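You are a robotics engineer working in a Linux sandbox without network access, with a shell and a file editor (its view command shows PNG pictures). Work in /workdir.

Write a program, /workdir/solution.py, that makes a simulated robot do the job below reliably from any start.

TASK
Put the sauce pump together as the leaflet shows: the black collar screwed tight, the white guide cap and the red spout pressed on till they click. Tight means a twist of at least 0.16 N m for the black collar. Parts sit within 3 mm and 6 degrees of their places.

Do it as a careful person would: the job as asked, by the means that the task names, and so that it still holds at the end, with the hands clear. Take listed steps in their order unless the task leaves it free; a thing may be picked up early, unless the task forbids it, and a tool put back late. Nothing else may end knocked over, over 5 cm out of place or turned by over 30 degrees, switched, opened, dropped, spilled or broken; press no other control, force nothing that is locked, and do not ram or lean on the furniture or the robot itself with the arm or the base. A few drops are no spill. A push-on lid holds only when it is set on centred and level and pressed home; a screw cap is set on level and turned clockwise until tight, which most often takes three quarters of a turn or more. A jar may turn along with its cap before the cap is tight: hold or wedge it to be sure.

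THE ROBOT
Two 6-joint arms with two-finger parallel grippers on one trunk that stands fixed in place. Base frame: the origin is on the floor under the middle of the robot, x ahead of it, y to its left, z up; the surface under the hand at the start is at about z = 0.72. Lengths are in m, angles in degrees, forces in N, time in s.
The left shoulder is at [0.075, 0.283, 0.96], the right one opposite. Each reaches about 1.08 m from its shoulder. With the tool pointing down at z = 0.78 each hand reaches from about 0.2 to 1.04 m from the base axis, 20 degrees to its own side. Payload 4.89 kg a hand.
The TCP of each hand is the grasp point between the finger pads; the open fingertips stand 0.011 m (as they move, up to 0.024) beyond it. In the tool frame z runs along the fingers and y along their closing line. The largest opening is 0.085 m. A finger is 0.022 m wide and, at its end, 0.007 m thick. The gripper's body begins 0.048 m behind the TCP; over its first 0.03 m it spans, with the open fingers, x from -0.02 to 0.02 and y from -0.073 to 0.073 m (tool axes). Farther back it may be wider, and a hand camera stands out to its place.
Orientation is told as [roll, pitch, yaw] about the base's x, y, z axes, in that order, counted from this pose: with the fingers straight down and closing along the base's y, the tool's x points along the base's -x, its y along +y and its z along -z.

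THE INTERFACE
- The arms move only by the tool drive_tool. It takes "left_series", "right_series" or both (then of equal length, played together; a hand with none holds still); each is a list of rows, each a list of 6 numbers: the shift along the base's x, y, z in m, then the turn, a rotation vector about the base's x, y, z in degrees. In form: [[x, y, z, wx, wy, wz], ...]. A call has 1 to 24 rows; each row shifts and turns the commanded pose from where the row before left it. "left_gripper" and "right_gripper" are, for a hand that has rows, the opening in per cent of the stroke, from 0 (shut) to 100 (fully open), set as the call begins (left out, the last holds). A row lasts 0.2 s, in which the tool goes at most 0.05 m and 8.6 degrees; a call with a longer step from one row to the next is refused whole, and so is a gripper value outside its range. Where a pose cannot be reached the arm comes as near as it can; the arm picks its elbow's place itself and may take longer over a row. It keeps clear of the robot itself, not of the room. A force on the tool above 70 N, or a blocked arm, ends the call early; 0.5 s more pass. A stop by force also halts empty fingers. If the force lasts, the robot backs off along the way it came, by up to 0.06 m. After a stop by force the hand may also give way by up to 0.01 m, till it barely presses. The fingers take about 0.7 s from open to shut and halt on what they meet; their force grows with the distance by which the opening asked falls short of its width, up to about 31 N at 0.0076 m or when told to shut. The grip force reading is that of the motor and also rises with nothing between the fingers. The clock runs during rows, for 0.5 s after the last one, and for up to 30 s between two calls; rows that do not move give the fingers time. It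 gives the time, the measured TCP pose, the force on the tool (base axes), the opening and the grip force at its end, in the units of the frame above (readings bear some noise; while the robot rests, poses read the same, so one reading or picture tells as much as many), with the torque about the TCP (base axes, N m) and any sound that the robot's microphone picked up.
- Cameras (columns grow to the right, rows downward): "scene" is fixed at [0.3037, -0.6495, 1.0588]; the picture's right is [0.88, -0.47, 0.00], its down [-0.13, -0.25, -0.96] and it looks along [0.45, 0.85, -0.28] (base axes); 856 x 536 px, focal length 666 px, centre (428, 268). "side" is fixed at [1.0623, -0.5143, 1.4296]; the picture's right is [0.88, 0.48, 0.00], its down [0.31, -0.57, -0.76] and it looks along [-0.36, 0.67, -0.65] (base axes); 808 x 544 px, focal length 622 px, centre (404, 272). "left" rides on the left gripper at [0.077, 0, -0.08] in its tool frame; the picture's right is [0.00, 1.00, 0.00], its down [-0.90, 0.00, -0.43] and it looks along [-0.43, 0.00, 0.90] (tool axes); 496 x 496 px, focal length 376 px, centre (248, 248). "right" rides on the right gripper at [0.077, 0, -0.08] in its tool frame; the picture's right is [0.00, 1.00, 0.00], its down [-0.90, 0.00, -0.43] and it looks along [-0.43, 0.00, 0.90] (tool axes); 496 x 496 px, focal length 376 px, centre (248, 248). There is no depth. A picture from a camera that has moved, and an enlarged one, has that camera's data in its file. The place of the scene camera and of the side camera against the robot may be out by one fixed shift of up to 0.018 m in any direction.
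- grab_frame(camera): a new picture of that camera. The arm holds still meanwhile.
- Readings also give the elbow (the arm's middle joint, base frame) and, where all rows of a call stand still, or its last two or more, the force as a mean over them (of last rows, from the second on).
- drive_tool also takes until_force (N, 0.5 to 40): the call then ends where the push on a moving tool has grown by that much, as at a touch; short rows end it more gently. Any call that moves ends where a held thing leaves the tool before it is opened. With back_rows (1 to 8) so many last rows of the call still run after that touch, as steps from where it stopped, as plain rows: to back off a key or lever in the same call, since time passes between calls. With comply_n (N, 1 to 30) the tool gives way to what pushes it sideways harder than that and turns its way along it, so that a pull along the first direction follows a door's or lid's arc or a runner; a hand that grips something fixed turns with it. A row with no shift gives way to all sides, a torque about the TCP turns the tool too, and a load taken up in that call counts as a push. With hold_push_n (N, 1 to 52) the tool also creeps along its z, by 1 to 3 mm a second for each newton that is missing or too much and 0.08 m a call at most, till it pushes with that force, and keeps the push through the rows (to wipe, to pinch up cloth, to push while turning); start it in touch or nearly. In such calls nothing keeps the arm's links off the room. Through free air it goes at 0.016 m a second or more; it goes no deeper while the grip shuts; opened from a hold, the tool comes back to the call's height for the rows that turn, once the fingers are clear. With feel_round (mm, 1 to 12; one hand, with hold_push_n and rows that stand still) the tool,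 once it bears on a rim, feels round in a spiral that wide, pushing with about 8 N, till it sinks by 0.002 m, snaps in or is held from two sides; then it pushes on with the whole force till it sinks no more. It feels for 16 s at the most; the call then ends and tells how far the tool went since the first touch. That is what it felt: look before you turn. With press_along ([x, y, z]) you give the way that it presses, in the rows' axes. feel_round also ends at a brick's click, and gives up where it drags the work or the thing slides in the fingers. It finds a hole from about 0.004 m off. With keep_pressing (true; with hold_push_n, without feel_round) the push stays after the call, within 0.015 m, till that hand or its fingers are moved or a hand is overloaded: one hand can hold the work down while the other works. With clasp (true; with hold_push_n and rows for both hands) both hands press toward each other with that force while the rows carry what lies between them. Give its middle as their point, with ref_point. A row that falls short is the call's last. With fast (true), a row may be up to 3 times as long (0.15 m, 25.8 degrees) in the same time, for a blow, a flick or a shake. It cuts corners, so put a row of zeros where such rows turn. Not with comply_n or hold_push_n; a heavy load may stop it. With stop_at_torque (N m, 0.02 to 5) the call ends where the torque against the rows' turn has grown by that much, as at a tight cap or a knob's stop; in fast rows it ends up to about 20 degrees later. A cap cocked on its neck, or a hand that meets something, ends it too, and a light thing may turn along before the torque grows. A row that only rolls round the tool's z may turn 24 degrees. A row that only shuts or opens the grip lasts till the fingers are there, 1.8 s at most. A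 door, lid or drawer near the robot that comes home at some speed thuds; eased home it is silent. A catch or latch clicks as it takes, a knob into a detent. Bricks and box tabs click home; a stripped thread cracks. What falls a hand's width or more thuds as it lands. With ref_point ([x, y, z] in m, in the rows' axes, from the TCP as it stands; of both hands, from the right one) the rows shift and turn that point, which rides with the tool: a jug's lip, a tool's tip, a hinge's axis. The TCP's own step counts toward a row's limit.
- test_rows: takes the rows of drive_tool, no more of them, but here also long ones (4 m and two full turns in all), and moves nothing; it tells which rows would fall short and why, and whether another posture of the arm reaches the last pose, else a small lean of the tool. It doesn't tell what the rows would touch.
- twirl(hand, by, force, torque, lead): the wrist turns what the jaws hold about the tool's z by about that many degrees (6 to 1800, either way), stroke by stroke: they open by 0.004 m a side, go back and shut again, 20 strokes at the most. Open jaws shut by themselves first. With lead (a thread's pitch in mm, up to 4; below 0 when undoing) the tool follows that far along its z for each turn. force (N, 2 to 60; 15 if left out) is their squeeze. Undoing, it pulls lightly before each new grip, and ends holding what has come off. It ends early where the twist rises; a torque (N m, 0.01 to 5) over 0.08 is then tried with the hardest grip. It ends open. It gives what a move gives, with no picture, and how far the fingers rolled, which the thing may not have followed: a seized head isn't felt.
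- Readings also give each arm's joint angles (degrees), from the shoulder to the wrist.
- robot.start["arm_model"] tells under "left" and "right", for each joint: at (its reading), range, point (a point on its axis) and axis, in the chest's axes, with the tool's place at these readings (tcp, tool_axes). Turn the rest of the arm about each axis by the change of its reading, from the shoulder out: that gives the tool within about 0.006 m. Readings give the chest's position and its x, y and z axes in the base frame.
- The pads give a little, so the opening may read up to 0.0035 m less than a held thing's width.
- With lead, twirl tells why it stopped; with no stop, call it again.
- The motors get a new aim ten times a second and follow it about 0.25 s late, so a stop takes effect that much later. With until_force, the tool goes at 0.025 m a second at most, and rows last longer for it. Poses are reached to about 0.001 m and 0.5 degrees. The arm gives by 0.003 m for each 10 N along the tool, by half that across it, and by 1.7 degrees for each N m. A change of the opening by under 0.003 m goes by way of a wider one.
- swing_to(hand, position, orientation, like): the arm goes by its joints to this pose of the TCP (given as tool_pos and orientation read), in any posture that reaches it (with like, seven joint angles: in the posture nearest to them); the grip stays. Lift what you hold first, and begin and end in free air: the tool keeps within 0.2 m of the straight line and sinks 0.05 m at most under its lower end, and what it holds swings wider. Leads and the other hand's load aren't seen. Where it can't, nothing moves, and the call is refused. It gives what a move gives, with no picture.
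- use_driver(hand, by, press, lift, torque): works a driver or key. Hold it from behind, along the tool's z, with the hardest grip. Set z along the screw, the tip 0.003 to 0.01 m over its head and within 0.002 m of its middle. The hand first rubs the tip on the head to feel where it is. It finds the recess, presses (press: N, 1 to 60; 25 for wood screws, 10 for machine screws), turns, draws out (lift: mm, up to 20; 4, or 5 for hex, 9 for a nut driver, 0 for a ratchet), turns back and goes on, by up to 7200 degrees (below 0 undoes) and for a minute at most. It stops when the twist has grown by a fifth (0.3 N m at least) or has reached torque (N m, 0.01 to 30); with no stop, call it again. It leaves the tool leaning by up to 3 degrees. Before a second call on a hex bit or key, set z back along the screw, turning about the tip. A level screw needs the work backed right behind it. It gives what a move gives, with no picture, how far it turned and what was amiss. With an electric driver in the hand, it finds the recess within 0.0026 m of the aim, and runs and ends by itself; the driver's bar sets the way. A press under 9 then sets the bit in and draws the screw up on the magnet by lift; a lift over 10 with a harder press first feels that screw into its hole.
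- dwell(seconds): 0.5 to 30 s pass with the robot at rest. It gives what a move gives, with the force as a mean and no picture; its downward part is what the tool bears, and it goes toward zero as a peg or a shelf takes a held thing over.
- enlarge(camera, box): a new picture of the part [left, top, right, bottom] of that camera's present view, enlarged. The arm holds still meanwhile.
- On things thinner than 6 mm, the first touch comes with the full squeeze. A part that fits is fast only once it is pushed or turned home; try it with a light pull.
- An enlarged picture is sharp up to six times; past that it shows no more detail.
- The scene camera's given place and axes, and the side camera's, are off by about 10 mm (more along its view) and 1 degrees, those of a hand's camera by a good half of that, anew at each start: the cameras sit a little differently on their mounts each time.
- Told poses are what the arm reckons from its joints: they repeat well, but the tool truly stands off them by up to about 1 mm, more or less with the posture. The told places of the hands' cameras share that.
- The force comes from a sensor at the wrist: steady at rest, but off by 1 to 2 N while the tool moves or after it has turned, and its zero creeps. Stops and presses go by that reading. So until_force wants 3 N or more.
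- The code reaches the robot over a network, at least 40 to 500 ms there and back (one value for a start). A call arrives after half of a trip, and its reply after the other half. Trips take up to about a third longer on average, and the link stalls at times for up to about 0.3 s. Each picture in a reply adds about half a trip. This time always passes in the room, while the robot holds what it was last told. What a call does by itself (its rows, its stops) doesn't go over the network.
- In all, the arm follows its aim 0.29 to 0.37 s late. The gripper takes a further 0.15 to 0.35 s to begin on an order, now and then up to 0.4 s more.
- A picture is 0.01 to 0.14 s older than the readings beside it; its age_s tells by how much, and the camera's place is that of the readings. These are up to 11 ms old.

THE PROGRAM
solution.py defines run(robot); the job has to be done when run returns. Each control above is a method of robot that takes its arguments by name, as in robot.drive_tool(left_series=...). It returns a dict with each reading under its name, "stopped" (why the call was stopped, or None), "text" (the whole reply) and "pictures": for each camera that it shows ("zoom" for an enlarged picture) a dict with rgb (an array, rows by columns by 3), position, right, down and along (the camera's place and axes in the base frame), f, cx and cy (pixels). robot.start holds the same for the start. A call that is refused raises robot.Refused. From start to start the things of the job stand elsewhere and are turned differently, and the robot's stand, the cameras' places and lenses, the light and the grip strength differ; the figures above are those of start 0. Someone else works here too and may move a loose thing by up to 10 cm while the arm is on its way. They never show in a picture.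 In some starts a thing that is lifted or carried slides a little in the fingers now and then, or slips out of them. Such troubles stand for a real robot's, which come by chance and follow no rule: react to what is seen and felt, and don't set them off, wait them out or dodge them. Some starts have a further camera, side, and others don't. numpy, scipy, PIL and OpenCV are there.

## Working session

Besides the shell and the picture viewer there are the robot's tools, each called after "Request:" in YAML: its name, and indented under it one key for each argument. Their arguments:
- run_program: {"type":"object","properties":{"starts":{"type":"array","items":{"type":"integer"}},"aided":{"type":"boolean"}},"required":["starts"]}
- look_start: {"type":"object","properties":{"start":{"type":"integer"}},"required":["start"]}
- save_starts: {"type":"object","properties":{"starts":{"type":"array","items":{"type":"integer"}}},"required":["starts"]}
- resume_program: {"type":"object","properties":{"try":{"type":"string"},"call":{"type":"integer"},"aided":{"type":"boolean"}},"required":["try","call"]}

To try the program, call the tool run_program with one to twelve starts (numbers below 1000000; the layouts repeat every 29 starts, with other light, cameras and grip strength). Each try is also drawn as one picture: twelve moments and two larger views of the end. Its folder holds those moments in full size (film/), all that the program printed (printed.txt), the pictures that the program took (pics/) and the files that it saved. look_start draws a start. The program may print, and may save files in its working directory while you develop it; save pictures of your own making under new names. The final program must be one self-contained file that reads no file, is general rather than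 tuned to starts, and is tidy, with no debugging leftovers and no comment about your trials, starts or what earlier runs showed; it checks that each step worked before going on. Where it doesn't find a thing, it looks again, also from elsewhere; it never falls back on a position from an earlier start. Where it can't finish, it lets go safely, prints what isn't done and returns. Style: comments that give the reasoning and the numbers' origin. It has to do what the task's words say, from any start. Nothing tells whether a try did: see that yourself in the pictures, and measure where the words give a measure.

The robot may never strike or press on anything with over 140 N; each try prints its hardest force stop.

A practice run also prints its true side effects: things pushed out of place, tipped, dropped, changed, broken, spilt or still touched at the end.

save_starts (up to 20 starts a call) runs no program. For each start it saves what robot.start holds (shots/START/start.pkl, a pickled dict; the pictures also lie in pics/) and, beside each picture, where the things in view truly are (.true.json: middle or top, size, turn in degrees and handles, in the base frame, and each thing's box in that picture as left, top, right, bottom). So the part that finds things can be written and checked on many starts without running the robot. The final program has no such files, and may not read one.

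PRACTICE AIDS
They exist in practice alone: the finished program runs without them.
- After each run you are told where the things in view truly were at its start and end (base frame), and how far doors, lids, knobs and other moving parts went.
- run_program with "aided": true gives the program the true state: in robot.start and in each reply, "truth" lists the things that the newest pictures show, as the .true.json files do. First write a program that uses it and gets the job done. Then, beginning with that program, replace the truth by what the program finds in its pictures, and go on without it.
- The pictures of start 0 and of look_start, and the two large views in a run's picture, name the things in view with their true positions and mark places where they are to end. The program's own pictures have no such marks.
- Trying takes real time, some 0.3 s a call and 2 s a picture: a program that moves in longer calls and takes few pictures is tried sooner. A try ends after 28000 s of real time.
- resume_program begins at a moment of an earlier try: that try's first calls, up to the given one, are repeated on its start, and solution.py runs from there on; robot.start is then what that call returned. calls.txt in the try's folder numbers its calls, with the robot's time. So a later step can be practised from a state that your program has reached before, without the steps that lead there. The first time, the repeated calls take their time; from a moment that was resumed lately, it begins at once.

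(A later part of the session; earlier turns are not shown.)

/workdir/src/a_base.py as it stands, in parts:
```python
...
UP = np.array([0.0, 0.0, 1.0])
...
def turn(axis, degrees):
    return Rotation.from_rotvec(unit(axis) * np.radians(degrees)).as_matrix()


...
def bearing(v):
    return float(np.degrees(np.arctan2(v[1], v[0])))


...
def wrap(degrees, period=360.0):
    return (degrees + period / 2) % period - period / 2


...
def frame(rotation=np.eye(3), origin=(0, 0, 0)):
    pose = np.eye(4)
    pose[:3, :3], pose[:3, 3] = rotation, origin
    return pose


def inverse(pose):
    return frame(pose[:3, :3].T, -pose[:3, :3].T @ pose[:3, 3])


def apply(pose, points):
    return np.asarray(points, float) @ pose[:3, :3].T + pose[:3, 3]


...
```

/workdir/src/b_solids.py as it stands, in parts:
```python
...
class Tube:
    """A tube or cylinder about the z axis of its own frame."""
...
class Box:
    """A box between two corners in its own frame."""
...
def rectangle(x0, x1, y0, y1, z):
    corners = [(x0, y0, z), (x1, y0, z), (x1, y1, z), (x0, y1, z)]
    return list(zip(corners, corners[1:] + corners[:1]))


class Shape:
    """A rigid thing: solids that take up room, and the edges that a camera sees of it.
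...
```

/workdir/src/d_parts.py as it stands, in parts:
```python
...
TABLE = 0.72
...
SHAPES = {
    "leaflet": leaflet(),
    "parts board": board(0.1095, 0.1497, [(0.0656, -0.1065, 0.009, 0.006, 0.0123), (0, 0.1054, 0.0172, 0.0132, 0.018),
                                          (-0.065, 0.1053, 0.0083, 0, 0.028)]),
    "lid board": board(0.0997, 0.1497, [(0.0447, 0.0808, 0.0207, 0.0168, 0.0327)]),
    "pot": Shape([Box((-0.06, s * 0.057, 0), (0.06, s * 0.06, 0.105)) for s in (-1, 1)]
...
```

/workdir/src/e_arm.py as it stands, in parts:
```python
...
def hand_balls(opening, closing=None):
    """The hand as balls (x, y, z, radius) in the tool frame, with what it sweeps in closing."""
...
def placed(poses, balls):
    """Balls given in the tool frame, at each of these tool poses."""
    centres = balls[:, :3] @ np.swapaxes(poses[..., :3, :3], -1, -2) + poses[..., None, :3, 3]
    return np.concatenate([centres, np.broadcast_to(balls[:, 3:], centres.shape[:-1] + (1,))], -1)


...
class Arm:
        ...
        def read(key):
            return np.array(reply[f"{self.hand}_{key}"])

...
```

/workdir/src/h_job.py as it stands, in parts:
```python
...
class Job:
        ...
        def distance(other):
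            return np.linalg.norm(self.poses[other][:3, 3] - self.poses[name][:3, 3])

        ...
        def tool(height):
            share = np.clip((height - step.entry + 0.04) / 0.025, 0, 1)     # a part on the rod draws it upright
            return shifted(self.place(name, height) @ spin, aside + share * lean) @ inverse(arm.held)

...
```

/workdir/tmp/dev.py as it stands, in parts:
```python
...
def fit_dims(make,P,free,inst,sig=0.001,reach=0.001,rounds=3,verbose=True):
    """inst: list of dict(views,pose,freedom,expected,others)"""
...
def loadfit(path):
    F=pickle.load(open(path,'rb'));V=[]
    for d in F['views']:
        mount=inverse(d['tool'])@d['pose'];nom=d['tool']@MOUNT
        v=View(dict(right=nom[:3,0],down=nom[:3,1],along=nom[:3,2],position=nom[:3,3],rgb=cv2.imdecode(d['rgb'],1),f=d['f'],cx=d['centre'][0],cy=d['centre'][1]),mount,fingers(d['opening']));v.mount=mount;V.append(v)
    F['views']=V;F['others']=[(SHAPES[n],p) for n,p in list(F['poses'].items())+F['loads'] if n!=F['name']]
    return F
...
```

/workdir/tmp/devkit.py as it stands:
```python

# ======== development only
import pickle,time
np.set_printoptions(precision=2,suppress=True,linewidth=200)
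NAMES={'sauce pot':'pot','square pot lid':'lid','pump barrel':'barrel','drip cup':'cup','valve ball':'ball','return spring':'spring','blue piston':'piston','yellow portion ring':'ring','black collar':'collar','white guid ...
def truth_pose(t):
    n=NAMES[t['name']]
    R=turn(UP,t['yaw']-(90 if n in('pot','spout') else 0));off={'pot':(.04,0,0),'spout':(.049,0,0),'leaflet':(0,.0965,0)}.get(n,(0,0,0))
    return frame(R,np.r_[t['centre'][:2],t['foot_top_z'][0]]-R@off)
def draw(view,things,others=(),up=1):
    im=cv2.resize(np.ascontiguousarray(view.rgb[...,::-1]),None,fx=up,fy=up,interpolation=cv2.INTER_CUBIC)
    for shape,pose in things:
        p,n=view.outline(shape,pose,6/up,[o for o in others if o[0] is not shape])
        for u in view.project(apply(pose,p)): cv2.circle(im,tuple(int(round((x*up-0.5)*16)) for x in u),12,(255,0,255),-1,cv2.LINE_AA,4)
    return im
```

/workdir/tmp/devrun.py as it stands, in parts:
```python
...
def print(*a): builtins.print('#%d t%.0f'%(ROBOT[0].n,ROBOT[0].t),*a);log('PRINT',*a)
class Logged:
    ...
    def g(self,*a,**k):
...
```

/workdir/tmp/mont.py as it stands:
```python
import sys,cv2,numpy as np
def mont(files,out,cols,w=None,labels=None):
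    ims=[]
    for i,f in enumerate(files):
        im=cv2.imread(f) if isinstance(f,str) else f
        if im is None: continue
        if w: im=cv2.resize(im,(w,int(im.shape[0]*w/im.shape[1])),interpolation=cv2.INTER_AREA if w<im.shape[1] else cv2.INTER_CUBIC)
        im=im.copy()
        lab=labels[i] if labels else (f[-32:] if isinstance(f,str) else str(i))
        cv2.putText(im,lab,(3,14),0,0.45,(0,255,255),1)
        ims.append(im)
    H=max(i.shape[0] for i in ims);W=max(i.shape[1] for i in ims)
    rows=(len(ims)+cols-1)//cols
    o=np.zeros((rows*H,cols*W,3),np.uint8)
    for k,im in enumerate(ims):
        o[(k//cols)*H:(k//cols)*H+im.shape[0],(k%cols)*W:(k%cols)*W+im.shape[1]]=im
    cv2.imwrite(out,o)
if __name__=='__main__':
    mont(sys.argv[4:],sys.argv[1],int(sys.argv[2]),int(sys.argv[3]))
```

```bash
cd /workdir; f(){ cut -c1-${4:-210} runs/020_start$1/log.txt | awk -v a=$2 -v b=$3 '{n=substr($1,2)+0} n>=a && n<=b'; }; f 33 26 36; f 33 37 92 | grep -v "     drive"; f 33 93 95 260;  f 33 96 260 | grep -v "     drive\|     twirl"
```

```text
#26 t85     drive r 24  [0.4466, -0.411, 1.1084] F [0.1, 0.5, 0.1] T [-0.05, 0.02, 0.01] o 0.0851 
#27 t86     drive r 3  [0.4201, -0.4206, 1.0999] F [0.3, 0.9, 0.3] T [-0.14, 0.05, 0.0] o 0.0851 
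#28 t90     drive l 18 {'left_gripper': 29.4} [0.8179, 0.0534, 0.929] F [0.4, -0.6, 0.1] T [0.0, 0.01, -0.05] o 0.0248 
#29 t90 FIT f001 measure_pot pot share 0.58 moved [ 0.3  0.4  0.   0.  -0.  -0.4] at [872.1  83.8 720. ] ERR [1.  0.2 0.5] tilt 0 true 0 yaw -0.2 0.4s
#30 t92     drive l 2  [0.8179, 0.055, 0.8583] F [0.6, -0.8, -0.1] T [0.01, 0.03, -0.05] o 0.0248 
#31 t94     drive l 7 {'until_force': 5} [0.8175, 0.0553, 0.8284] F [0.4, -0.1, 0.8] T [0.04, 0.08, -0.01] o 0.0248 
#32 t96     drive l 1 {'left_gripper': 0.0} [0.8174, 0.0553, 0.8285] F [0.2, -0.1, 0.4] T [0.04, 0.04, -0.01] o 0.0 
#33 t99     drive l 11  [0.7804, 0.0352, 0.8285] F [0.8, 0.2, 0.1] T [-0.01, 0.13, -0.03] o 0.0 
#34 t100     drive l 1 {'left_gripper': 29.4} [0.7819, 0.0377, 0.8293] F [4.2, 5.9, 1.8] T [0.06, 0.12, -0.1] o 0.0248 
#35 t103     drive l 7  [0.7799, 0.0352, 0.928] F [0.3, -0.1, -0.4] T [0.0, 0.04, -0.02] o 0.0248 
#36 t103 FIT f002 measure_pot pot share 0.13 moved [-0.5 -0.3  0.   0.  -0.  -0. ] at [836.5  66.4 720. ] ERR [ 9.4 25.8  0.5] tilt 0 true 0 yaw 8.6 0.5s
#36 t103 PRINT looking round: the pot is not where it was expected
#58 t151 SURVEY 16s {'parts board': [1, 0, 0], 'lid board': [0, 0, 0], 'pot': [1, -1, 0], 'lid': [1, 0, 1], 'barrel': [0, -1, 0], 'collar': [0, 0, 0], 'ball': [1, 0, 0], 'spring': [1, -1, 0], 'piston': [1, -1, 
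#64 t182 FIT f003 inspect lid share 0.70 moved [-0.2  0.2  1.   0.2  0.7 -0. ] at [953.7 354.2 729.5] ERR [0.7 0.2 2. ] tilt 0 true 0 yaw 0.4 0.6s
#64 t182 FIT f004 inspect lid share 0.59 moved [ 0.7  0.5  0.   0.  -0.  -0.3] at [954.4 354.7 728. ] ERR [1.4 0.7 0.5] tilt 0 true 0 yaw 0.1 0.5s
#64 t182 PLAN lid ('left', 'cost 0.9 lean 0', 0.058, True) 0.1s
#66 t184 FIT f005 pick lid share 0.87 moved [-0.5  0.4  0.   0.  -0.   0. ] at [953.9 355.2 728. ] ERR [0.9 1.2 0.5] tilt 0 true 0 yaw 0.2 0.2s
#72 t196 FIT f006 measure_load lid share 0.78 moved [ 0.1 -0.2  0.9 -0.1 -0.2  0. ] at [835.4  45.2 880.9] ERR [0.4 0.2 0.4] tilt 0 true 0 yaw 0.3 0.3s
#73 t196 FIT f007 measure_pump pot share 0.77 moved [ 0.8  0.8 -0.   0.  -0.  -0.3] at [824.2  36.8 720. ] ERR [1.7 0.4 0.5] tilt 0 true 0 yaw -0.2 0.4s
#76 t206 LOWER lid True rest 1.6
#79 t209 FIT f008 check lid share 0.84 moved [ 0.3 -0.   1.2 -0.1 -0.1  0. ] at [824.5  36.7 817.6] ERR [1.5 0.8 1.1] tilt 0 true 0 yaw -0.2 0.4s
#79 t209 CHECK lid True
#79 t209 DONE lid
#83 t215 FIT f009 inspect barrel share 0.75 moved [ 0.8  1.4  0.4  0.3 -0.2  0. ] at [751.7 244.1 720.6] ERR [0.5 0.2 0.6] tilt 0 true 0 0.6s
#83 t215 FIT f010 inspect barrel share 0.50 moved [-0.2  0.5  0.  -0.  -0.  -0. ] at [751.3 244.7 720. ] ERR [0.3 0.7 0. ] tilt 0 true 0 0.6s
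#83 t215 PLAN barrel ('left', 'cost 1.9 lean 0', 0.048, True) 0.3s
#85 t218 FIT f011 pick barrel share 0.72 moved [ 0.1 -0.6  0.  -0.  -0.  -0. ] at [751.4 244.1 720. ] ERR [0.4 0.1 0. ] tilt 0 true 0 0.3s
#91 t230 FIT f012 measure_load barrel share 0.72 moved [ 0.2  0.   0.8  0.2 -0.3  0. ] at [824.4  36.8 901.2] ERR [-0.   0.6  1.2] tilt 0 true 0 0.4s
#92 t230 FIT f013 measure_pump lid share 0.77 moved [-0.  -0.6  0.   0.   0.   0. ] at [824.1  36.1 816.4] ERR [ 1.1  0.1 -0.1] tilt 0 true 0 yaw -0.2 0.3s
#93 t232     drive l 1  [0.825, 0.0374, 1.0305] F [2.2, 0.4, -1.6] T [-0.18, 0.25, -0.06] o 0.0317 
#94 t237     drive l 24 {'until_force': 6} [0.8249, 0.0366, 0.9723] F [0.1, 0.7, -0.5] T [-0.1, 0.02, 0.0] o 0.0317 
#95 t243     drive l 24 {'until_force': 6} [0.8249, 0.0365, 0.9353] F [-0.4, -0.7, 0.3] T [0.11, -0.05, 0.01] o 0.0239 {'stopped': 'stopped in row 24 (left hand): the held thing left the tool; the commanded pose is now the measured one'}
#95 t243 PRINT barrel: the barrel slipped out of the fingers
#117 t290 SURVEY 13s {'parts board': [1, 0, 0], 'lid board': [1, 0, 0], 'pot': [1, -1, 0], 'lid': [0, 0, 0], 'barrel': [-139, 123, -24], 'collar': [1, 0, 0], 'ball': [1, 0, 0], 'spring': [511, 483, -27], 'pisto
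#121 t315 FIT f014 check barrel share 0.64 moved [ 0.7  0.5  1.4 -0.2 -0.1  0. ] at [824.2  36.2 744.9] ERR [1.1 0.4 0.9] tilt 0 true 0 0.5s
#121 t315 CHECK barrel True
#122 t315 FIT f015 check barrel share 0.65 moved [ 0.6  0.5  1.3 -0.1 -0.1  0. ] at [824.1  36.2 744.8] ERR [1.  0.3 0.8] tilt 0 true 0 0.5s
#122 t315 CHECK barrel True
#122 t315 DONE barrel
#126 t323 FIT f016 inspect collar share 0.72 moved [-0.4  0.   1.7 -1.1  0.1  0. ] at [625.3 -62.2 729.4] ERR [ 0.4 -0.1  1.4] tilt 1 true 0 0.7s
#126 t323 FIT f017 inspect collar share 0.51 moved [-0.   1.1  0.   0.   0.  -0. ] at [625.3 -61.1 728. ] ERR [0.3 0.9 0. ] tilt 0 true 0 0.5s
#126 t323 PLAN collar ('left', 'cost 1.3 lean 0', 0.069, True) 0.2s
#128 t326 FIT f018 pick collar share 0.55 moved [-0.1 -0.   0.   0.   0.  -0. ] at [625.2 -61.1 728. ] ERR [0.2 0.9 0. ] tilt 0 true 0 0.3s
#134 t336 FIT f019 measure_load collar share 0.74 moved [-0.6 -0.5  0.5 -0.1 -0.1  0. ] at [828.7  49.1 925.1] ERR [0.7 0.1 1.1] tilt 0 true 0 0.4s
#135 t336 FIT f020 measure_pump barrel share 0.54 moved [ 0.2  1.6  0.  -0.   0.  -0. ] at [823.6  37.3 743.5] ERR [ 0.6  1.3 -0.5] tilt 0 true 0 0.4s
#138 t350 LOWER collar True rest 1.4
#152 t474 FIT f021 check collar share 0.60 moved [-0.3 -0.6  1.4  0.1 -0.1 -0. ] at [823.4  36.7 836.4] ERR [0.4 0.7 1.4] tilt 0 true 0 0.4s
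#152 t474 CHECK collar True
#152 t474 DONE collar
#156 t481 FIT f022 inspect ball share 0.65 moved [-0.4 -0.4  0.   0.   0.   0. ] at [479.6  39.9 720. ] ERR [ 0.6 -0.1  0. ] tilt 0 true 0 0.1s
#156 t481 FIT f023 inspect ball share 0.64 moved [-0.1 -0.2  0.   0.   0.   0. ] at [479.5  39.7 720. ] ERR [ 0.5 -0.3  0. ] tilt 0 true 0 0.1s
#156 t481 PLAN ball ('left', 'cost 1.6 lean 0', 0.032, True) 0.3s
#158 t483 FIT f024 pick ball share 0.69 moved [ 0.  -0.7  0.   0.   0.   0. ] at [479.5  39.  720. ] ERR [ 0.5 -1.   0. ] tilt 0 true 0 0.1s
#164 t495 FIT f025 measure_load ball share 0.68 moved [-0.5 -0.6 -0.2  0.  -0.  -0. ] at [823.1  36.4 924.6] ERR [1.1 0.3 0.6] tilt 0 true 1 0.2s
#165 t495 FIT f026 measure_pump barrel share 0.45 moved [ 0.5 -0.7  0.   0.   0.  -0. ] at [824.2  36.6 743.5] ERR [ 1.2 -0.4 -0.5] tilt 0 true 0 0.4s
#168 t502 FIT f027 measure_load ball share 0.71 moved [-0.2  0.6  0.5 -0.  -0.   0. ] at [824.   36.8 869.5] ERR [ 1.  -0.2  0.5] tilt 0 true 1 0.2s
#168 t502 LOWER ball True rest 0.5
#172 t508 CHECK ball True
#172 t508 DONE ball
#178 t528 FIT f028 inspect spring share 0.10 moved [ 0.3 -0.3 -1.2 -0.3  1.   0.3] at [1235.9  664.1  731.9] ERR [511.4 483.  -27.7] tilt 87 true 0 0.4s
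#178 t528 PRINT spring: the spring is not where it was expected
#200 t579 SURVEY 12s {'parts board': [1, 0, 0], 'lid board': [0, 0, 0], 'pot': [1, -1, 0], 'lid': [0, 0, 0], 'barrel': [0, -1, -1], 'collar': [0, 0, 0], 'ball': [0, -1, 0], 'spring': [2, -1, -1], 'piston': [1, 
#206 t605 FIT f029 inspect spring share 0.65 moved [-1.   1.1  2.8  0.4 -0.6  0. ] at [685.6 168.  722.3] ERR [ 0.3 -0.   2. ] tilt 0 true 0 0.5s
#206 t605 FIT f030 inspect spring share 0.58 moved [-0.1  0.  -0.  -0.  -0.  -0. ] at [685.2 168.  720. ] ERR [ 0.2 -0.  -0.3] tilt 0 true 0 0.4s
#206 t605 PLAN spring ('left', 'cost 0.5 lean 0', 0.0395, True) 0.2s
#208 t608 FIT f031 pick spring share 0.62 moved [-0.6 -0.4 -0.  -0.  -0.   0. ] at [684.6 167.6 720. ] ERR [-0.4 -0.4 -0.3] tilt 0 true 0 0.2s
#214 t619 FIT f032 measure_load spring share 0.73 moved [-0.3  0.   0.6 -0.1 -0.1  0. ] at [822.   35.7 924.7] ERR [-0.9 -0.2  0.4] tilt 0 true 0 0.4s
#215 t619 FIT f033 measure_pump barrel share 0.68 moved [-0.6  1.1  0.  -0.   0.   0. ] at [822.6  37.  743.5] ERR [-0.4  0.  -0.5] tilt 0 true 0 0.4s
#220 t634 FIT f034 measure_load spring share 0.73 moved [-0.6  0.2  1.5  0.3  1.2 -0. ] at [821.9  37.3 824.2] ERR [-1.2  0.2  1.9] tilt 1 true 0 0.3s
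#220 t634 LOWER spring True rest 1.7
#224 t639 CHECK spring False
#224 t639 PRINT spring: the spring does not sit right
#247 t691 SURVEY 11s {'parts board': [1, 0, 0], 'lid board': [1, 1, 0], 'pot': [1, -1, 0], 'lid': [0, -1, 0], 'barrel': [0, -2, -1], 'collar': [0, -1, 0], 'ball': [0, -2, 0], 'spring': [344, 612, -32], 'piston'
#251 t713 CHECK spring False
#257 t732 FIT f035 inspect spring share 0.20 moved [-0.5  9.3 -0.1  6.9 -0.9 -0.1] at [1166.2  657.2  719.9] ERR [343.  616.5 -32.6] tilt 6 true 0 0.5s
#257 t732 PRINT spring: the spring is not where it was expected
```

```bash
cd /workdir; f(){ cut -c1-${4:-200} runs/020_start$1/log.txt | awk -v a=$2 -v b=$3 '{n=substr($1,2)+0} n>=a && n<=b'; }; f 33 258 290 | grep -v "     drive\|     twirl"; echo; f 33 348 384 | grep -v "     drive"; f 33 385 402;  f 33 438 490 | grep -v "     drive"; echo; sed -n '/^#29 /,/^#36 /p' runs/019_start33/log.txt | cut -c1-200
```

```text
#279 t782 SURVEY 10s {'parts board': [0, 0, 0], 'lid board': [1, 0, 0], 'pot': [1, -1, 0], 'lid': [0, 0, 0], 'barrel': [0, -1, -1], 'collar': [0, 0, 0], 'ball': [0, -1, 0], 'spring': [421, 627, -60], 
#283 t803 CHECK spring True
#284 t803 CHECK spring True
#284 t803 DONE spring
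#288 t809 FIT f036 inspect piston share 0.80 moved [ 0.3  0.8  0.9 -0.1 -0.1 -0. ] at [922.2 -41.3 721.6] ERR [ 1.1 -0.3  1.6] tilt 0 true 0 0.7s
#288 t809 FIT f037 inspect piston share 0.56 moved [-0. -0.  0. -0. -0.  0.] at [922.  -41.3 720. ] ERR [ 1.  -0.3  0. ] tilt 0 true 0 0.5s
#288 t809 PLAN piston ('right', 'cost 1.4 lean 15', 0.026000000000000002, True) 0.2s

#353 t965 FIT f056 inspect cup share 0.65 moved [-1.  -0.9  0.6 -0.4  0.8 -0. ] at [1008.8   26.   720.2] ERR [ 0.8 -0.7  0.2] tilt 1 true 0 0.9s
#353 t965 FIT f057 inspect cup share 0.64 moved [-0.   0.3 -0.  -0.  -0.  -0. ] at [1008.7   26.6  720. ] ERR [ 0.7 -0.4 -0. ] tilt 0 true 0 0.5s
#353 t965 PLAN cup ('left', 'cost 4.5 lean 45', 0.067, True) 1.0s
#357 t980 FIT f058 pick cup share 0.34 moved [ 0.6 -0.8 -0.  -0.  -0.   0. ] at [1009.4   25.8  720. ] ERR [ 1.4 -1.2 -0. ] tilt 0 true 0 0.3s
#357 t980 PRINT cup: the cup is not where it was expected
#379 t1030 SURVEY 7s {'parts board': [0, -1, 0], 'lid board': [0, 1, 0], 'pot': [0, -1, 0], 'lid': [0, 0, 0], 'barrel': [0, 0, -1], 'collar': [0, 0, 0], 'ball': [0, 0, 0], 'spring': [-1, 0, -1], 'pist
#385 t1059     drive l 12 {'left_gripper': 100.0} [0.9624, 0.0558, 0.8283] F [-1.8, -2.1, 0.7] T [0.36, -0.14, 0.22] o 0.0848 
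#386 t1059 FIT f059 inspect cup share 0.64 moved [-1.   0.3  2.4 -0.4  0.7 -0. ] at [1008.6   27.   721.9] ERR [0.6 0.2 1.9] tilt 1 true 0 0.6s
#386 t1059 FIT f060 inspect cup share 0.31 moved [ 0.3 -0.4  0.  -0.  -0.  -0. ] at [1008.8   26.7  720. ] ERR [ 0.8 -0.3  0. ] tilt 0 true 0 0.5s
#386 t1059 PLAN cup ('left', 'cost 4.1 lean 45', 0.067, True) 0.8s
#387 t1065     drive l 17 {'left_gripper': 78.8} [0.9792, 0.0679, 0.791] F [-3.0, 0.8, -1.1] T [-0.03, -0.32, 0.3] o 0.0668 
#388 t1065 FIT f061 pick cup share 0.46 moved [ 0.2  0.6  0.  -0.  -0.  -0. ] at [1009.    27.4  720. ] ERR [1.  0.4 0. ] tilt 0 true 0 0.3s
#389 t1068     drive l 1  [0.9855, 0.0596, 0.7807] F [-3.9, 1.2, -1.4] T [-0.1, -0.42, 0.35] o 0.0668 
#390 t1071     drive l 10 {'until_force': 5} [1.0047, 0.0342, 0.748] F [0.4, -0.2, 1.0] T [0.11, 0.09, 0.0] o 0.0668 
#391 t1073     drive l 1 {'left_gripper': 50.6} [1.0047, 0.0342, 0.748] F [0.4, -0.1, 1.3] T [0.12, 0.1, -0.01] o 0.0508 
#392 t1075     drive l 3  [1.0042, 0.0343, 0.7683] F [0.2, 0.5, 0.2] T [-0.03, 0.04, -0.05] o 0.0508 
#393 t1078     drive l 12  [0.7929, 0.1677, 0.8158] F [1.1, 1.0, 0.6] T [-0.06, 0.08, -0.13] o 0.0508 
#394 t1078 FIT f062 measure_load cup share 0.86 moved [-0.5  0.3  0.9  0.2 -0.3  0. ] at [792.7 159.8 788.7] ERR [0.6 0.8 0.7] tilt 0 true 0 0.3s
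#395 t1078 FIT f063 measure_pump pot share 0.70 moved [ 0.2  0.1  0.  -0.  -0.  -1.1] at [822.9  36.  720. ] ERR [ 0.7 -0.4  0.5] tilt 0 true 0 yaw -0.7 0.4s
#396 t1080     drive l 2  [0.7605, 0.1329, 0.8142] F [1.1, 1.9, -0.9] T [-0.31, 0.09, -0.12] o 0.0508 
#397 t1085     drive l 24 {'until_force': 6} [0.7601, 0.1329, 0.7646] F [-1.8, -0.1, 0.8] T [0.12, -0.07, 0.08] o 0.0508 {'stopped': 'the tool changed by as much as was asked'}
#398 t1085 FIT f064 measure_load cup share 0.87 moved [ 0.6  0.   0.3 -0.1 -0.1 -0. ] at [760.3 125.  737.9] ERR [0.2 0.  0.9] tilt 0 true 0 0.3s
#398 t1085 LOWER cup False rest 7.9
#399 t1087     drive l 3  [0.7606, 0.133, 0.7702] F [-0.8, -0.3, 0.0] T [0.07, -0.08, 0.06] o 0.0508 
#400 t1089     drive l 16 {'until_force': 6} [0.7594, 0.1339, 0.7622] F [0.0, -0.6, 1.5] T [0.18, 0.05, -0.04] o 0.0508 {'stopped': 'the tool changed by as much as was asked'}
#401 t1089 FIT f065 measure_load cup share 0.87 moved [-0.  -0.2 -0.2  0.   0.  -0. ] at [759.3 125.9 735.2] ERR [0.4 0.8 0.2] tilt 0 true 1 0.3s
#401 t1089 LOWER cup False rest 5.2
#402 t1091     drive l 3  [0.7607, 0.1333, 0.7679] F [0.3, -0.6, 0.2] T [0.1, 0.03, -0.03] o 0.0508 
#438 t1144 PRINT cup: the cup does not go on
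#441 t1151 FIT f078 measure_load cup share 0.85 moved [ 0.2  0.  -0.2  0.2  0.1 -0. ] at [636.3 -22.3 757.5] ERR [0.3 0.7 0.5] tilt 0 true 1 0.3s
#445 t1158 SET_DOWN
#465 t1202 SURVEY 7s {'parts board': [1, -1, 0], 'lid board': [1, 0, 0], 'pot': [1, -1, 0], 'lid': [0, -1, 0], 'barrel': [0, -1, -1], 'collar': [0, -1, 0], 'ball': [0, -1, 0], 'spring': [-1, -1, -1], 
#469 t1221 FIT f079 check cup share 0.27 moved [-0.6 -1.9 -1.  -4.   1.2  0. ] at [758.7 121.9 729. ] ERR [123.  145.9   1. ] tilt 4 true 0 0.3s
#469 t1221 CHECK cup False
#473 t1228 FIT f080 inspect cup share 0.77 moved [-0.3  0.8  0.6 -0.3 -0.2 -0. ] at [636.7 -22.4 729. ] ERR [0.6 0.6 1. ] tilt 0 true 0 0.7s
#473 t1228 FIT f081 inspect cup share 0.49 moved [-0.2  0.7  0.   0.   0.  -0. ] at [636.5 -21.8 728. ] ERR [0.5 1.2 0. ] tilt 0 true 0 0.6s
#473 t1228 PLAN cup ('right', 'cost 0.5 lean 0', 0.067, True) 0.2s
#476 t1238 FIT f082 pick cup share 0.79 moved [ 0.  -1.2 -0.  -0.  -0.  -0. ] at [636.5 -23.  728. ] ERR [0.5 0.  0. ] tilt 0 true 0 0.3s
#482 t1248 FIT f083 measure_load cup share 0.76 moved [ 0.1 -0.3 -0.4 -0.1 -0.1 -0. ] at [759.2 123.5 787.4] ERR [ 0.1 -0.5  0.4] tilt 0 true 0 0.5s
#483 t1248 FIT f084 measure_pump pot share 0.81 moved [-0.2  0.9  0.   0.   0.   0. ] at [823.   36.4 720. ] ERR [ 0.5 -0.3  0.5] tilt 0 true 0 yaw -0.1 0.3s
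#486 t1258 LOWER cup True rest 0.8
#489 t1260 FIT f085 check cup share 0.76 moved [-0.3 -0.1 -0.  -0.1 -0.1 -0. ] at [758.7 124.5 730. ] ERR [ 0.7 -0.4 -0. ] tilt 0 true 0 0.4s
#489 t1260 CHECK cup True
#489 t1260 DONE cup

#29 t90 FIT f001 measure_pot pot share 0.78 moved [-0.5  0.6  0.   0.  -0.  -0.1] at [872.   84.5 720. ] ERR [0.8 0.9 0.5] tilt 0 true 0 yaw -0.2 0.4s
#30 t92     drive l 2  [0.8151, 0.1093, 0.8575] F [-1.6, 0.5, 1.6] T [0.07, -0.22, 0.12] o 0.0248 
#31 t93     drive l 6 {'until_force': 5} [0.8155, 0.1098, 0.8275] F [0.8, -0.6, -0.8] T [0.04, 0.13, -0.03] o 0.0248 
#32 t95     drive l 1 {'left_gripper': 0.0} [0.8155, 0.1098, 0.8275] F [0.6, -0.7, -0.4] T [0.1, 0.04, -0.02] o 0.004 
#33 t98     drive l 11  [0.7796, 0.1257, 0.8274] F [8.8, -4.6, -1.6] T [-0.05, -0.1, -0.18] o 0.004 
#34 t100     drive l 1 {'left_gripper': 29.4} [0.7796, 0.1256, 0.8274] F [0.5, -0.1, -1.3] T [-0.02, 0.1, -0.02] o 0.0248 
#35 t102     drive l 7  [0.7771, 0.1268, 0.9275] F [0.7, -0.1, -0.6] T [-0.01, 0.11, -0.04] o 0.0248 
#36 t102 FIT f002 measure_pot pot share 0.85 moved [-1.2 -0.3  0.   0.  -0.  -0.4] at [835.8  99.5 720. ] ERR [0.8 0.1 0.5] tilt 0 true 0 yaw -0.6 0.4s
```

```bash
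cd /workdir; python3 tmp/mont.py /tmp/m.png 4 400 runs/020_start33/f001_pot.jpg runs/020_start33/f002_pot.jpg runs/020_start31/f062_cup.jpg runs/020_start31/f061_cup.jpg; ls runs/020_start33/pics | wc -l; ls runs/020_start33/pics | sed -n 1,12p; sed -n 28,38p runs/020_start33/calls.txt | cut -c1-300
```

```text
352
000_left.json
000_left.png
000_right.json
000_right.png
000_scene.json
000_scene.png
000_side.json
000_side.png
001_zoom.json
001_zoom.png
002_zoom.json
002_zoom.png
28 90.5 s drive_tool
29 90.6 s enlarge
30 92.3 s drive_tool
31 94.4 s drive_tool
32 96.0 s drive_tool
33 98.9 s drive_tool
34 100.5 s drive_tool
35 102.6 s drive_tool
36 102.7 s enlarge
37 104.6 s drive_tool
38 106.4 s drive_tool
```

```bash
cd /workdir; export OMP_NUM_THREADS=1 OPENBLAS_NUM_THREADS=1; sed -n '/^#403 /,/^#438 /p' runs/020_start33/log.txt | grep -v FIT | cut -c1-150 | head -24; cat > tmp/c1.py <<'E'
exec(open('tmp/dev.py').read())
def probe(path,pos,opening):
    F=loadfit(path);tool=frame(F['views'][0].tool[:3,:3],pos)
    print('tool axes\n',tool[:3,:3])
    hand=hand_balls(opening);B=placed(tool,hand)
    for n,p in F['poses'].items():
        d=SHAPES[n].distance(apply(inverse(p),B[:,:3]))-B[:,3];k=np.argmin(d)
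        if d[k]<0.03: 
            c=apply(inverse(tool),apply(p,SHAPES[n].corners));dd=np.linalg.norm(c[:,None]-hand[None,:,:3],axis=2)-hand[:,3];j=np.argmin(dd.min(1))
            print(n,'gap %.1f'%(d[k]*1e3),'ball',hand[k]*1e3,'nearest corner in tool',c[j]*1e3)
    print('table',(B[:,2]-B[:,3]).min()-TABLE)
probe('runs/020_start31/f062.pkl',[0.8619, 0.1569, 0.7558],0.067)
probe('runs/020_start33/f064.pkl',[0.7601, 0.1329, 0.7646],0.051)
E
python3 tmp/c1.py; ls runs/020_start31/film
```

```text
#403 t1094     drive l 16 {'until_force': 6} [0.7601, 0.1318, 0.7648] F [-0.4, 0.5, 0.8] T [0.06, 0.04, -0.03] o 0.0508 {'stopped': 'the tool changed 
#404 t1094 LOWER cup False rest 8.2
#405 t1095     drive l 3  [0.7601, 0.1318, 0.7706] F [0.6, -0.4, -0.5] T [0.01, 0.07, -0.05] o 0.0508 
#406 t1098     drive l 16 {'until_force': 6} [0.7591, 0.1333, 0.7621] F [-0.2, 0.7, 1.4] T [0.05, -0.03, 0.02] o 0.0508 {'stopped': 'the tool changed 
#407 t1098 LOWER cup False rest 5.4
#408 t1100     drive l 3  [0.7591, 0.1321, 0.7677] F [0.1, 0.7, 0.1] T [-0.05, 0.01, -0.01] o 0.0508 
#409 t1102     drive l 16 {'until_force': 6} [0.7608, 0.1329, 0.7648] F [-0.8, 0.1, 0.6] T [0.05, -0.02, 0.03] o 0.0508 {'stopped': 'the tool changed 
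#410 t1102 LOWER cup False rest 7.8
#411 t1104     drive l 3  [0.761, 0.1328, 0.7704] F [-0.1, -0.6, -0.3] T [0.05, 0.0, 0.0] o 0.0508 
#412 t1107     drive l 16 {'until_force': 6} [0.7589, 0.1336, 0.7618] F [-0.1, 0.3, 1.8] T [0.06, -0.04, 0.02] o 0.0508 {'stopped': 'the tool changed 
#413 t1107 LOWER cup False rest 5.3
#414 t1109     drive l 3  [0.759, 0.132, 0.7673] F [-0.1, 0.4, 0.1] T [-0.02, -0.02, 0.01] o 0.0508 
#415 t1111     drive l 16 {'until_force': 6} [0.7594, 0.1344, 0.7622] F [-0.2, -1.2, 1.2] T [0.09, -0.04, 0.03] o 0.0508 {'stopped': 'the tool changed
#416 t1111 LOWER cup False rest 5.3
#417 t1113     drive l 3  [0.7602, 0.1349, 0.7677] F [0.1, -0.2, 0.3] T [0.07, 0.02, -0.01] o 0.0508 
#418 t1115     drive l 16 {'until_force': 6} [0.7605, 0.1309, 0.7657] F [-0.4, 0.1, 0.6] T [-0.1, -0.05, 0.04] o 0.0508 {'stopped': 'the tool changed 
#419 t1115 LOWER cup False rest 8.9
#420 t1117     drive l 3  [0.7602, 0.1308, 0.7712] F [-0.5, 0.2, -0.8] T [-0.08, -0.04, 0.05] o 0.0508 
#421 t1119     drive l 17 {'until_force': 6} [0.7614, 0.1332, 0.7653] F [-0.5, 0.0, 0.6] T [0.08, 0.02, 0.0] o 0.0508 {'stopped': 'the tool changed by
#422 t1119 LOWER cup False rest 8.5
#423 t1121     drive l 3  [0.7614, 0.1332, 0.7708] F [0.2, -0.2, -0.2] T [0.03, 0.02, -0.03] o 0.0508 
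#424 t1124     drive l 16 {'until_force': 6} [0.7588, 0.1332, 0.7619] F [0.3, -0.7, 1.4] T [0.07, -0.06, 0.01] o 0.0508 {'stopped': 'the tool changed 
#425 t1124 LOWER cup False rest 5.4
#426 t1126     drive l 3  [0.7588, 0.133, 0.7679] F [0.2, -0.2, 0.0] T [0.06, 0.02, -0.02] o 0.0508 
tool axes
 [[ 0.48  0.87  0.13]
 [ 0.86 -0.5   0.12]
 [ 0.17  0.05 -0.98]]
lid board gap 14.3 ball [11.   35.5  17.63  0.  ] nearest corner in tool [ 5.72 54.49 31.96]
pot gap 17.6 ball [ -6.  -57.7 -70.   14. ] nearest corner in tool [-59.38  -3.35 -80.59]
lid gap 15.9 ball [ -6.  -57.7 -70.   14. ] nearest corner in tool [-59.     2.13 -82.28]
cup gap 8.9 ball [  0.   -35.5   17.63   0.  ] nearest corner in tool [  4.12 -26.33   1.86]
table 0.014583614484186325
tool axes
 [[ 0.01 -1.    0.01]
 [-0.71 -0.01 -0.71]
 [ 0.71  0.   -0.71]]
pot gap 8.7 ball [-11.   -27.5   21.28   0.  ] nearest corner in tool [-17.95  30.5   26.92]
table 0.021664204003359444
00_0s.png
01_28s.png
02_98s.png
03_131s.png
04_191s.png
05_247s.png
06_387s.png
07_495s.png
08_695s.png
09_868s.png
10_1146s.png
11_1235s.png
```

View /tmp/m.png

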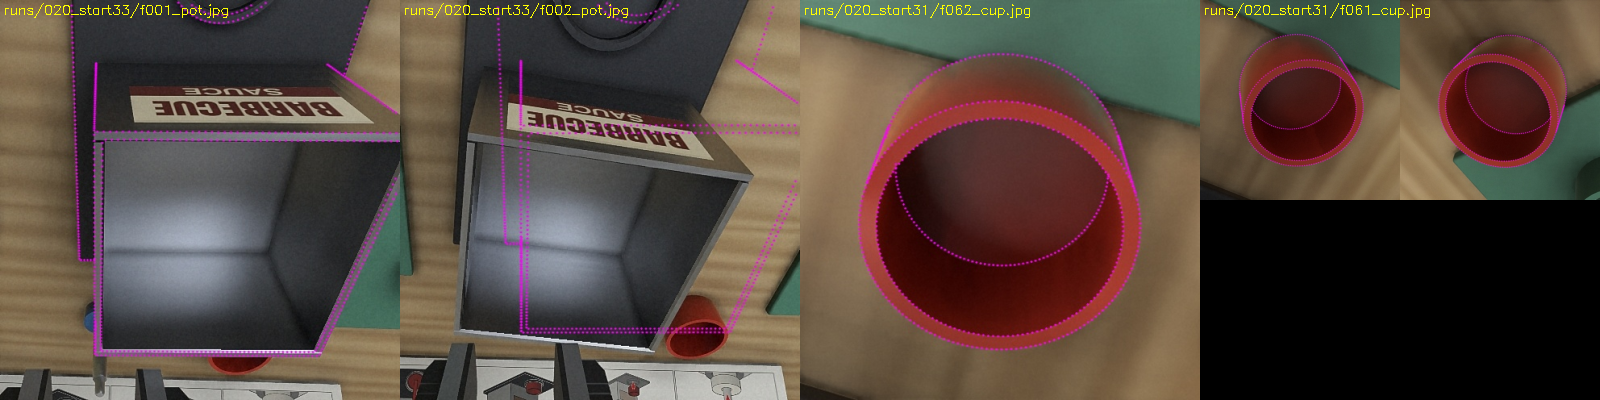

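```bash
cd /workdir; python3 tmp/mont.py /tmp/m.png 3 496 runs/020_start33/f063_pot.jpg runs/020_start33/f065_cup.jpg runs/020_start33/f079_cup.jpg runs/020_start33/f084_pot.jpg runs/020_start33/f085_cup.jpg runs/020_start33/f058_cup.jpg
```

```text
(no output)
```

View /tmp/m.png

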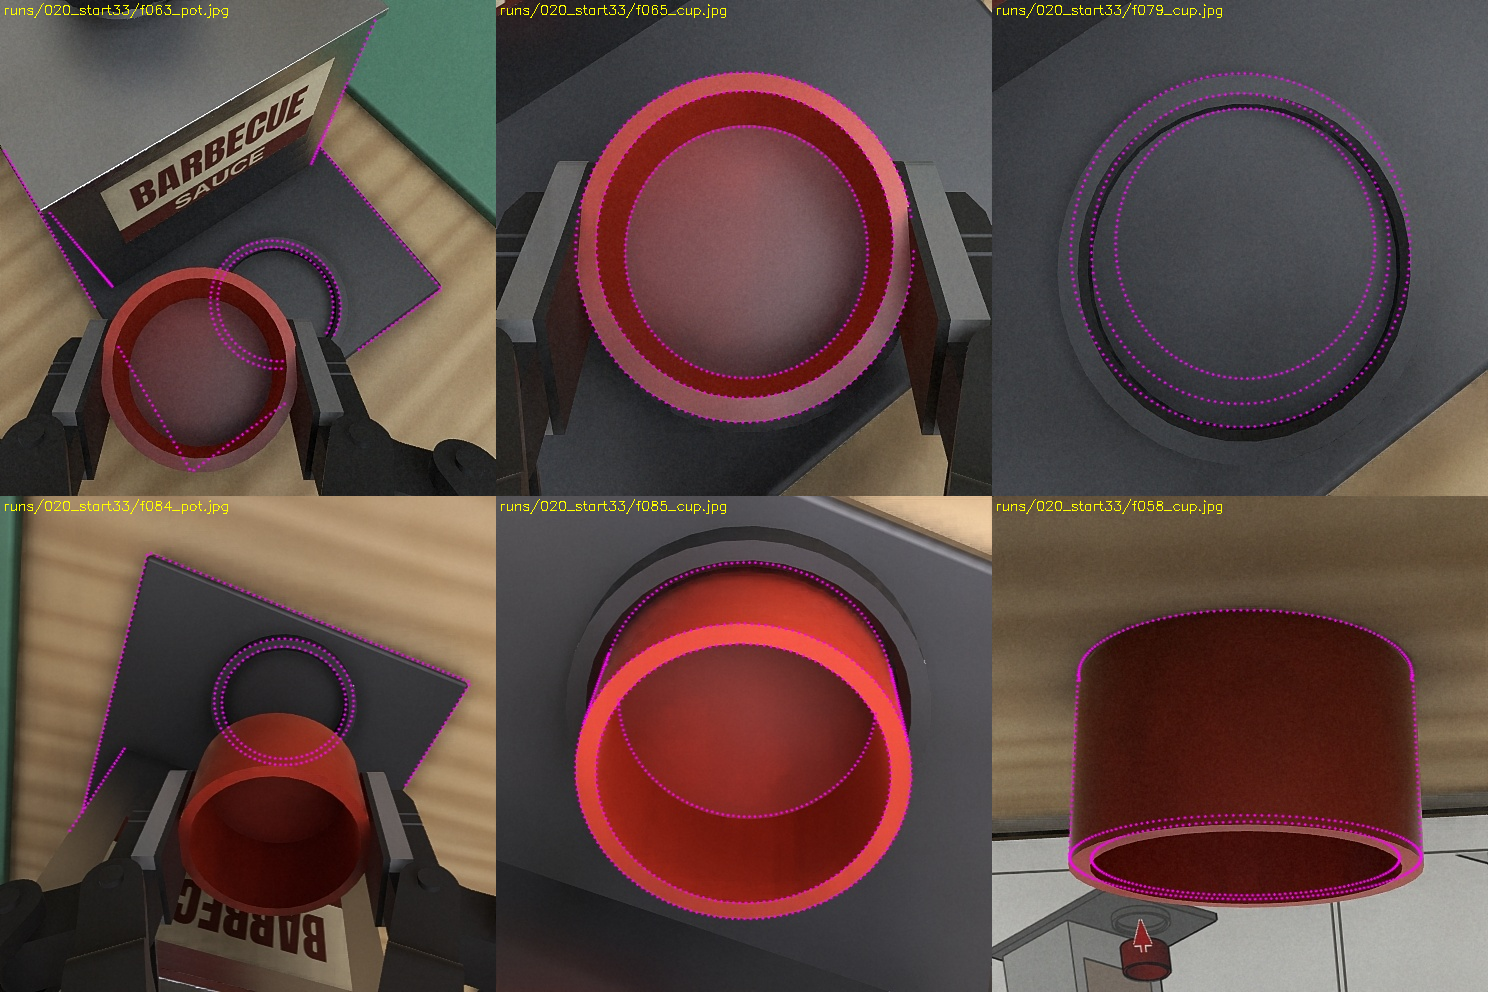

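```bash
cd /workdir; export OMP_NUM_THREADS=1 OPENBLAS_NUM_THREADS=1; cat > tmp/seat.py <<'E'
exec(open('tmp/dev.py').read())
fs=[]
for p in sorted(glob.glob('runs/0[12][08]_start*/f*_pot.pkl')):
    F=loadfit(p)
    if F['truth'] and F['share']>0.55 and any(n=='cup' for n,_ in F['loads']): fs.append((p,F))
print(len(fs))
def make(P):
    c=(P['x'],0)
    return Shape([Box((-0.06,-.06,0),(.06,.06,.105)),Box((-0.068, -0.072, 0), (0.148, 0.072, 0.008)),Tube(P['ro'],0,P['h'],P['rc'],frame(origin=(P['x'],0,0)))],
      [(P['ro'],P['h'],c),(P['rc'],P['h'],c),(P['ro'],P['p'],c)],
      rectangle(P['x0'],P['x1'],-P['y'],P['y'],P['pe'])+[((x, y, 0.012), (x, y, 0.105)) for x in (-0.06, 0.06) for y in (-0.06, 0.06)])
for h in (0.013,0.016,0.018):
    inst=[]
    for p,F in fs:
        t=F['truth'];R=turn(UP,bearing(F['found'][:3,0])-wrap(bearing(F['found'][:3,0])-t['yaw'],90));pose=frame(R,np.array(t['centre'])-R@[.04,0,.0525]);pose[2,3]=TABLE
        inst.append(dict(views=F['views'],pose=pose,expected=pose,freedom=[.001,.001,.0007,0,0,.3],others=F['others']))
    P=dict(x=.109,ro=.0303-(h-.013)*.15,rc=.027,h=h,p=.01,x0=-.068,x1=.148,y=.072,pe=.008)
    fit_dims(make,P,['x','ro','rc','h','p','x1','y','pe'],inst,sig=.003,reach=.0015,rounds=5)
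E
python3 tmp/seat.py
```

```text
0
numpy/_core/fromnumeric.py:3860: RuntimeWarning: Mean of empty slice.
  return _methods._mean(a, axis=axis, dtype=dtype,
numpy/_core/_methods.py:144: RuntimeWarning: invalid value encountered in scalar divide
  ret = ret.dtype.type(ret / rcount)
Traceback (most recent call last):
  File "/workdir/tmp/seat.py", line 18, in <module>
    fit_dims(make,P,['x','ro','rc','h','p','x1','y','pe'],inst,sig=.003,reach=.0015,rounds=5)
    ~~~~~~~~^^^^^^^^^^^^^^^^^^^^^^^^^^^^^^^^^^^^^^^^^^^^^^^^^^^^^^^^^^^^^^^^^^^^^^^^^^^^^^^^^
  File "<string>", line 41, in fit_dims
ValueError: min() iterable argument is empty
```

```bash
cd /workdir; cat runs/020_start*/log.txt | grep " FIT " | python3 -c "
import sys,re,collections,numpy as np
D=collections.defaultdict(list)
for l in sys.stdin:
    m=re.search(r'FIT f\d+ (\w+) (\w+) share ([\d.]+).*ERR \[([^\]]*)\]',l)
    if m:
        e=np.array(m[4].split(),float);D[m[2],m[1]].append((float(m[3]),*e))
for k in sorted(D):
    a=np.array(D[k]);ok=np.linalg.norm(a[:,1:],axis=1)<4.5;g=a[ok]
    print(k,len(g),'share min %.2f p10 %.2f med %.2f'%(g[:,0].min(),np.percentile(g[:,0],10),np.median(g[:,0])) if len(g) else '','xy rms %.2f max %.1f z %.2f+-%.2f'%(np.sqrt(np.mean(g[:,1]**2+g[:,2]**2)),np.hypot(g[:,1],g[:,2]).max(),g[:,3].mean(),g[:,3].std()) if len(g) else '','BAD',a[~ok,0])
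"
```

```text
('ball', 'inspect') 16 share min 0.48 p10 0.53 med 0.69 xy rms 0.74 max 1.1 z 0.00+-0.00 BAD []
('ball', 'measure_load') 15 share min 0.57 p10 0.63 med 0.70 xy rms 0.99 max 2.4 z -0.77+-0.96 BAD []
('ball', 'pick') 8 share min 0.00 p10 0.41 med 0.70 xy rms 0.81 max 1.1 z 0.00+-0.00 BAD []
('barrel', 'check') 8 share min 0.58 p10 0.62 med 0.65 xy rms 0.68 max 1.2 z -0.29+-0.66 BAD []
('barrel', 'inspect') 20 share min 0.50 p10 0.56 med 0.71 xy rms 0.59 max 0.9 z -0.06+-0.26 BAD []
('barrel', 'measure_load') 10 share min 0.55 p10 0.61 med 0.69 xy rms 1.04 max 1.8 z -0.66+-0.88 BAD []
('barrel', 'measure_pump') 33 share min 0.45 p10 0.56 med 0.67 xy rms 0.77 max 1.5 z -0.50+-0.00 BAD []
('barrel', 'pick') 10 share min 0.53 p10 0.57 med 0.68 xy rms 0.87 max 1.7 z 0.00+-0.00 BAD []
('cap', 'check') 6 share min 0.83 p10 0.83 med 0.87 xy rms 0.61 max 0.8 z -0.62+-0.61 BAD []
('cap', 'inspect') 16 share min 0.40 p10 0.65 med 0.76 xy rms 0.59 max 0.9 z 0.66+-0.49 BAD []
('cap', 'measure_load') 8 share min 0.70 p10 0.71 med 0.76 xy rms 0.48 max 0.8 z -0.04+-0.74 BAD []
('cap', 'measure_pump') 11 share min 0.79 p10 0.82 med 0.89 xy rms 0.58 max 1.4 z -0.50+-0.00 BAD []
('cap', 'pick') 8 share min 0.51 p10 0.59 med 0.88 xy rms 0.68 max 1.2 z 0.50+-0.00 BAD []
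('collar', 'check') 7 share min 0.41 p10 0.50 med 0.60 xy rms 0.61 max 0.8 z 0.11+-0.55 BAD []
('collar', 'inspect') 15 share min 0.49 p10 0.51 med 0.71 xy rms 0.59 max 1.1 z 0.11+-0.45 BAD []
('collar', 'measure_load') 10 share min 0.63 p10 0.68 med 0.70 xy rms 0.68 max 0.9 z -0.24+-0.48 BAD []
('collar', 'pick') 9 share min 0.55 p10 0.62 med 0.73 xy rms 0.68 max 1.2 z -0.24+-0.36 BAD []
('cup', 'check') 5 share min 0.75 p10 0.75 med 0.78 xy rms 0.79 max 1.1 z -0.22+-0.29 BAD [0.27]
('cup', 'inspect') 20 share min 0.31 p10 0.53 med 0.66 xy rms 0.70 max 1.3 z 0.21+-0.48 BAD []
('cup', 'measure_load') 28 share min 0.72 p10 0.76 med 0.86 xy rms 0.63 max 1.1 z 0.23+-0.75 BAD []
('cup', 'pick') 13 share min 0.34 p10 0.49 med 0.76 xy rms 0.76 max 1.8 z -0.08+-0.10 BAD []
('lid', 'check') 7 share min 0.81 p10 0.82 med 0.83 xy rms 0.94 max 1.7 z 0.00+-0.51 BAD [0.44 0.44 0.44 0.45 0.44]
('lid', 'inspect') 15 share min 0.59 p10 0.74 med 0.82 xy rms 0.73 max 1.6 z 0.55+-0.42 BAD [0.32 0.36 0.32 0.29 0.29]
('lid', 'measure_load') 10 share min 0.35 p10 0.42 med 0.78 xy rms 0.94 max 1.6 z 0.21+-1.48 BAD []
('lid', 'measure_pump') 7 share min 0.77 p10 0.81 med 0.84 xy rms 0.78 max 1.2 z -0.10+-0.00 BAD []
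('lid', 'pick') 8 share min 0.72 p10 0.73 med 0.81 xy rms 0.70 max 1.5 z 0.35+-0.40 BAD []
('piston', 'check') 6 share min 0.70 p10 0.74 med 0.79 xy rms 0.58 max 1.0 z 0.70+-0.36 BAD []
('piston', 'inspect') 27 share min 0.37 p10 0.49 med 0.60 xy rms 0.78 max 1.6 z -0.05+-0.98 BAD [0.29 0.24]
('piston', 'measure_load') 19 share min 0.58 p10 0.62 med 0.66 xy rms 0.75 max 1.3 z -0.64+-0.44 BAD []
('piston', 'measure_pump') 17 share min 0.70 p10 0.73 med 0.78 xy rms 0.67 max 1.0 z -0.30+-0.00 BAD []
('piston', 'pick') 18 share min 0.43 p10 0.62 med 0.68 xy rms 0.75 max 1.2 z -0.44+-0.33 BAD []
('pot', 'measure_pot') 1 share min 0.58 p10 0.58 med 0.58 xy rms 1.02 max 1.0 z 0.50+-0.00 BAD [0.13]
('pot', 'measure_pump') 13 share min 0.57 p10 0.66 med 0.81 xy rms 0.86 max 1.7 z 0.50+-0.00 BAD []
('ring', 'check') 6 share min 0.85 p10 0.86 med 0.89 xy rms 0.71 max 0.9 z -0.28+-0.49 BAD []
('ring', 'inspect') 14 share min 0.49 p10 0.54 med 0.75 xy rms 0.65 max 1.0 z 0.16+-0.58 BAD []
('ring', 'measure_load') 10 share min 0.70 p10 0.72 med 0.79 xy rms 0.62 max 1.0 z -0.38+-0.72 BAD []
('ring', 'pick') 7 share min 0.52 p10 0.70 med 0.90 xy rms 0.96 max 1.8 z 0.00+-0.00 BAD []
('spout', 'check') 5 share min 0.81 p10 0.83 med 0.86 xy rms 0.62 max 1.1 z -0.06+-0.75 BAD []
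('spout', 'inspect') 9 share min 0.49 p10 0.54 med 0.78 xy rms 0.79 max 1.3 z 0.51+-1.33 BAD []
('spout', 'measure_load') 5 share min 0.82 p10 0.83 med 0.85 xy rms 0.54 max 0.7 z 0.66+-0.68 BAD []
('spout', 'pick') 5 share min 0.79 p10 0.81 med 0.84 xy rms 0.89 max 1.4 z 0.70+-0.40 BAD []
('spring', 'inspect') 20 share min 0.31 p10 0.37 med 0.51 xy rms 0.80 max 1.6 z 0.07+-1.13 BAD [0.1 0.2]
('spring', 'measure_load') 17 share min 0.59 p10 0.62 med 0.64 xy rms 1.20 max 2.2 z 0.05+-0.81 BAD []
('spring', 'pick') 10 share min 0.40 p10 0.45 med 0.53 xy rms 1.23 max 2.8 z -0.05+-0.38 BAD []
```

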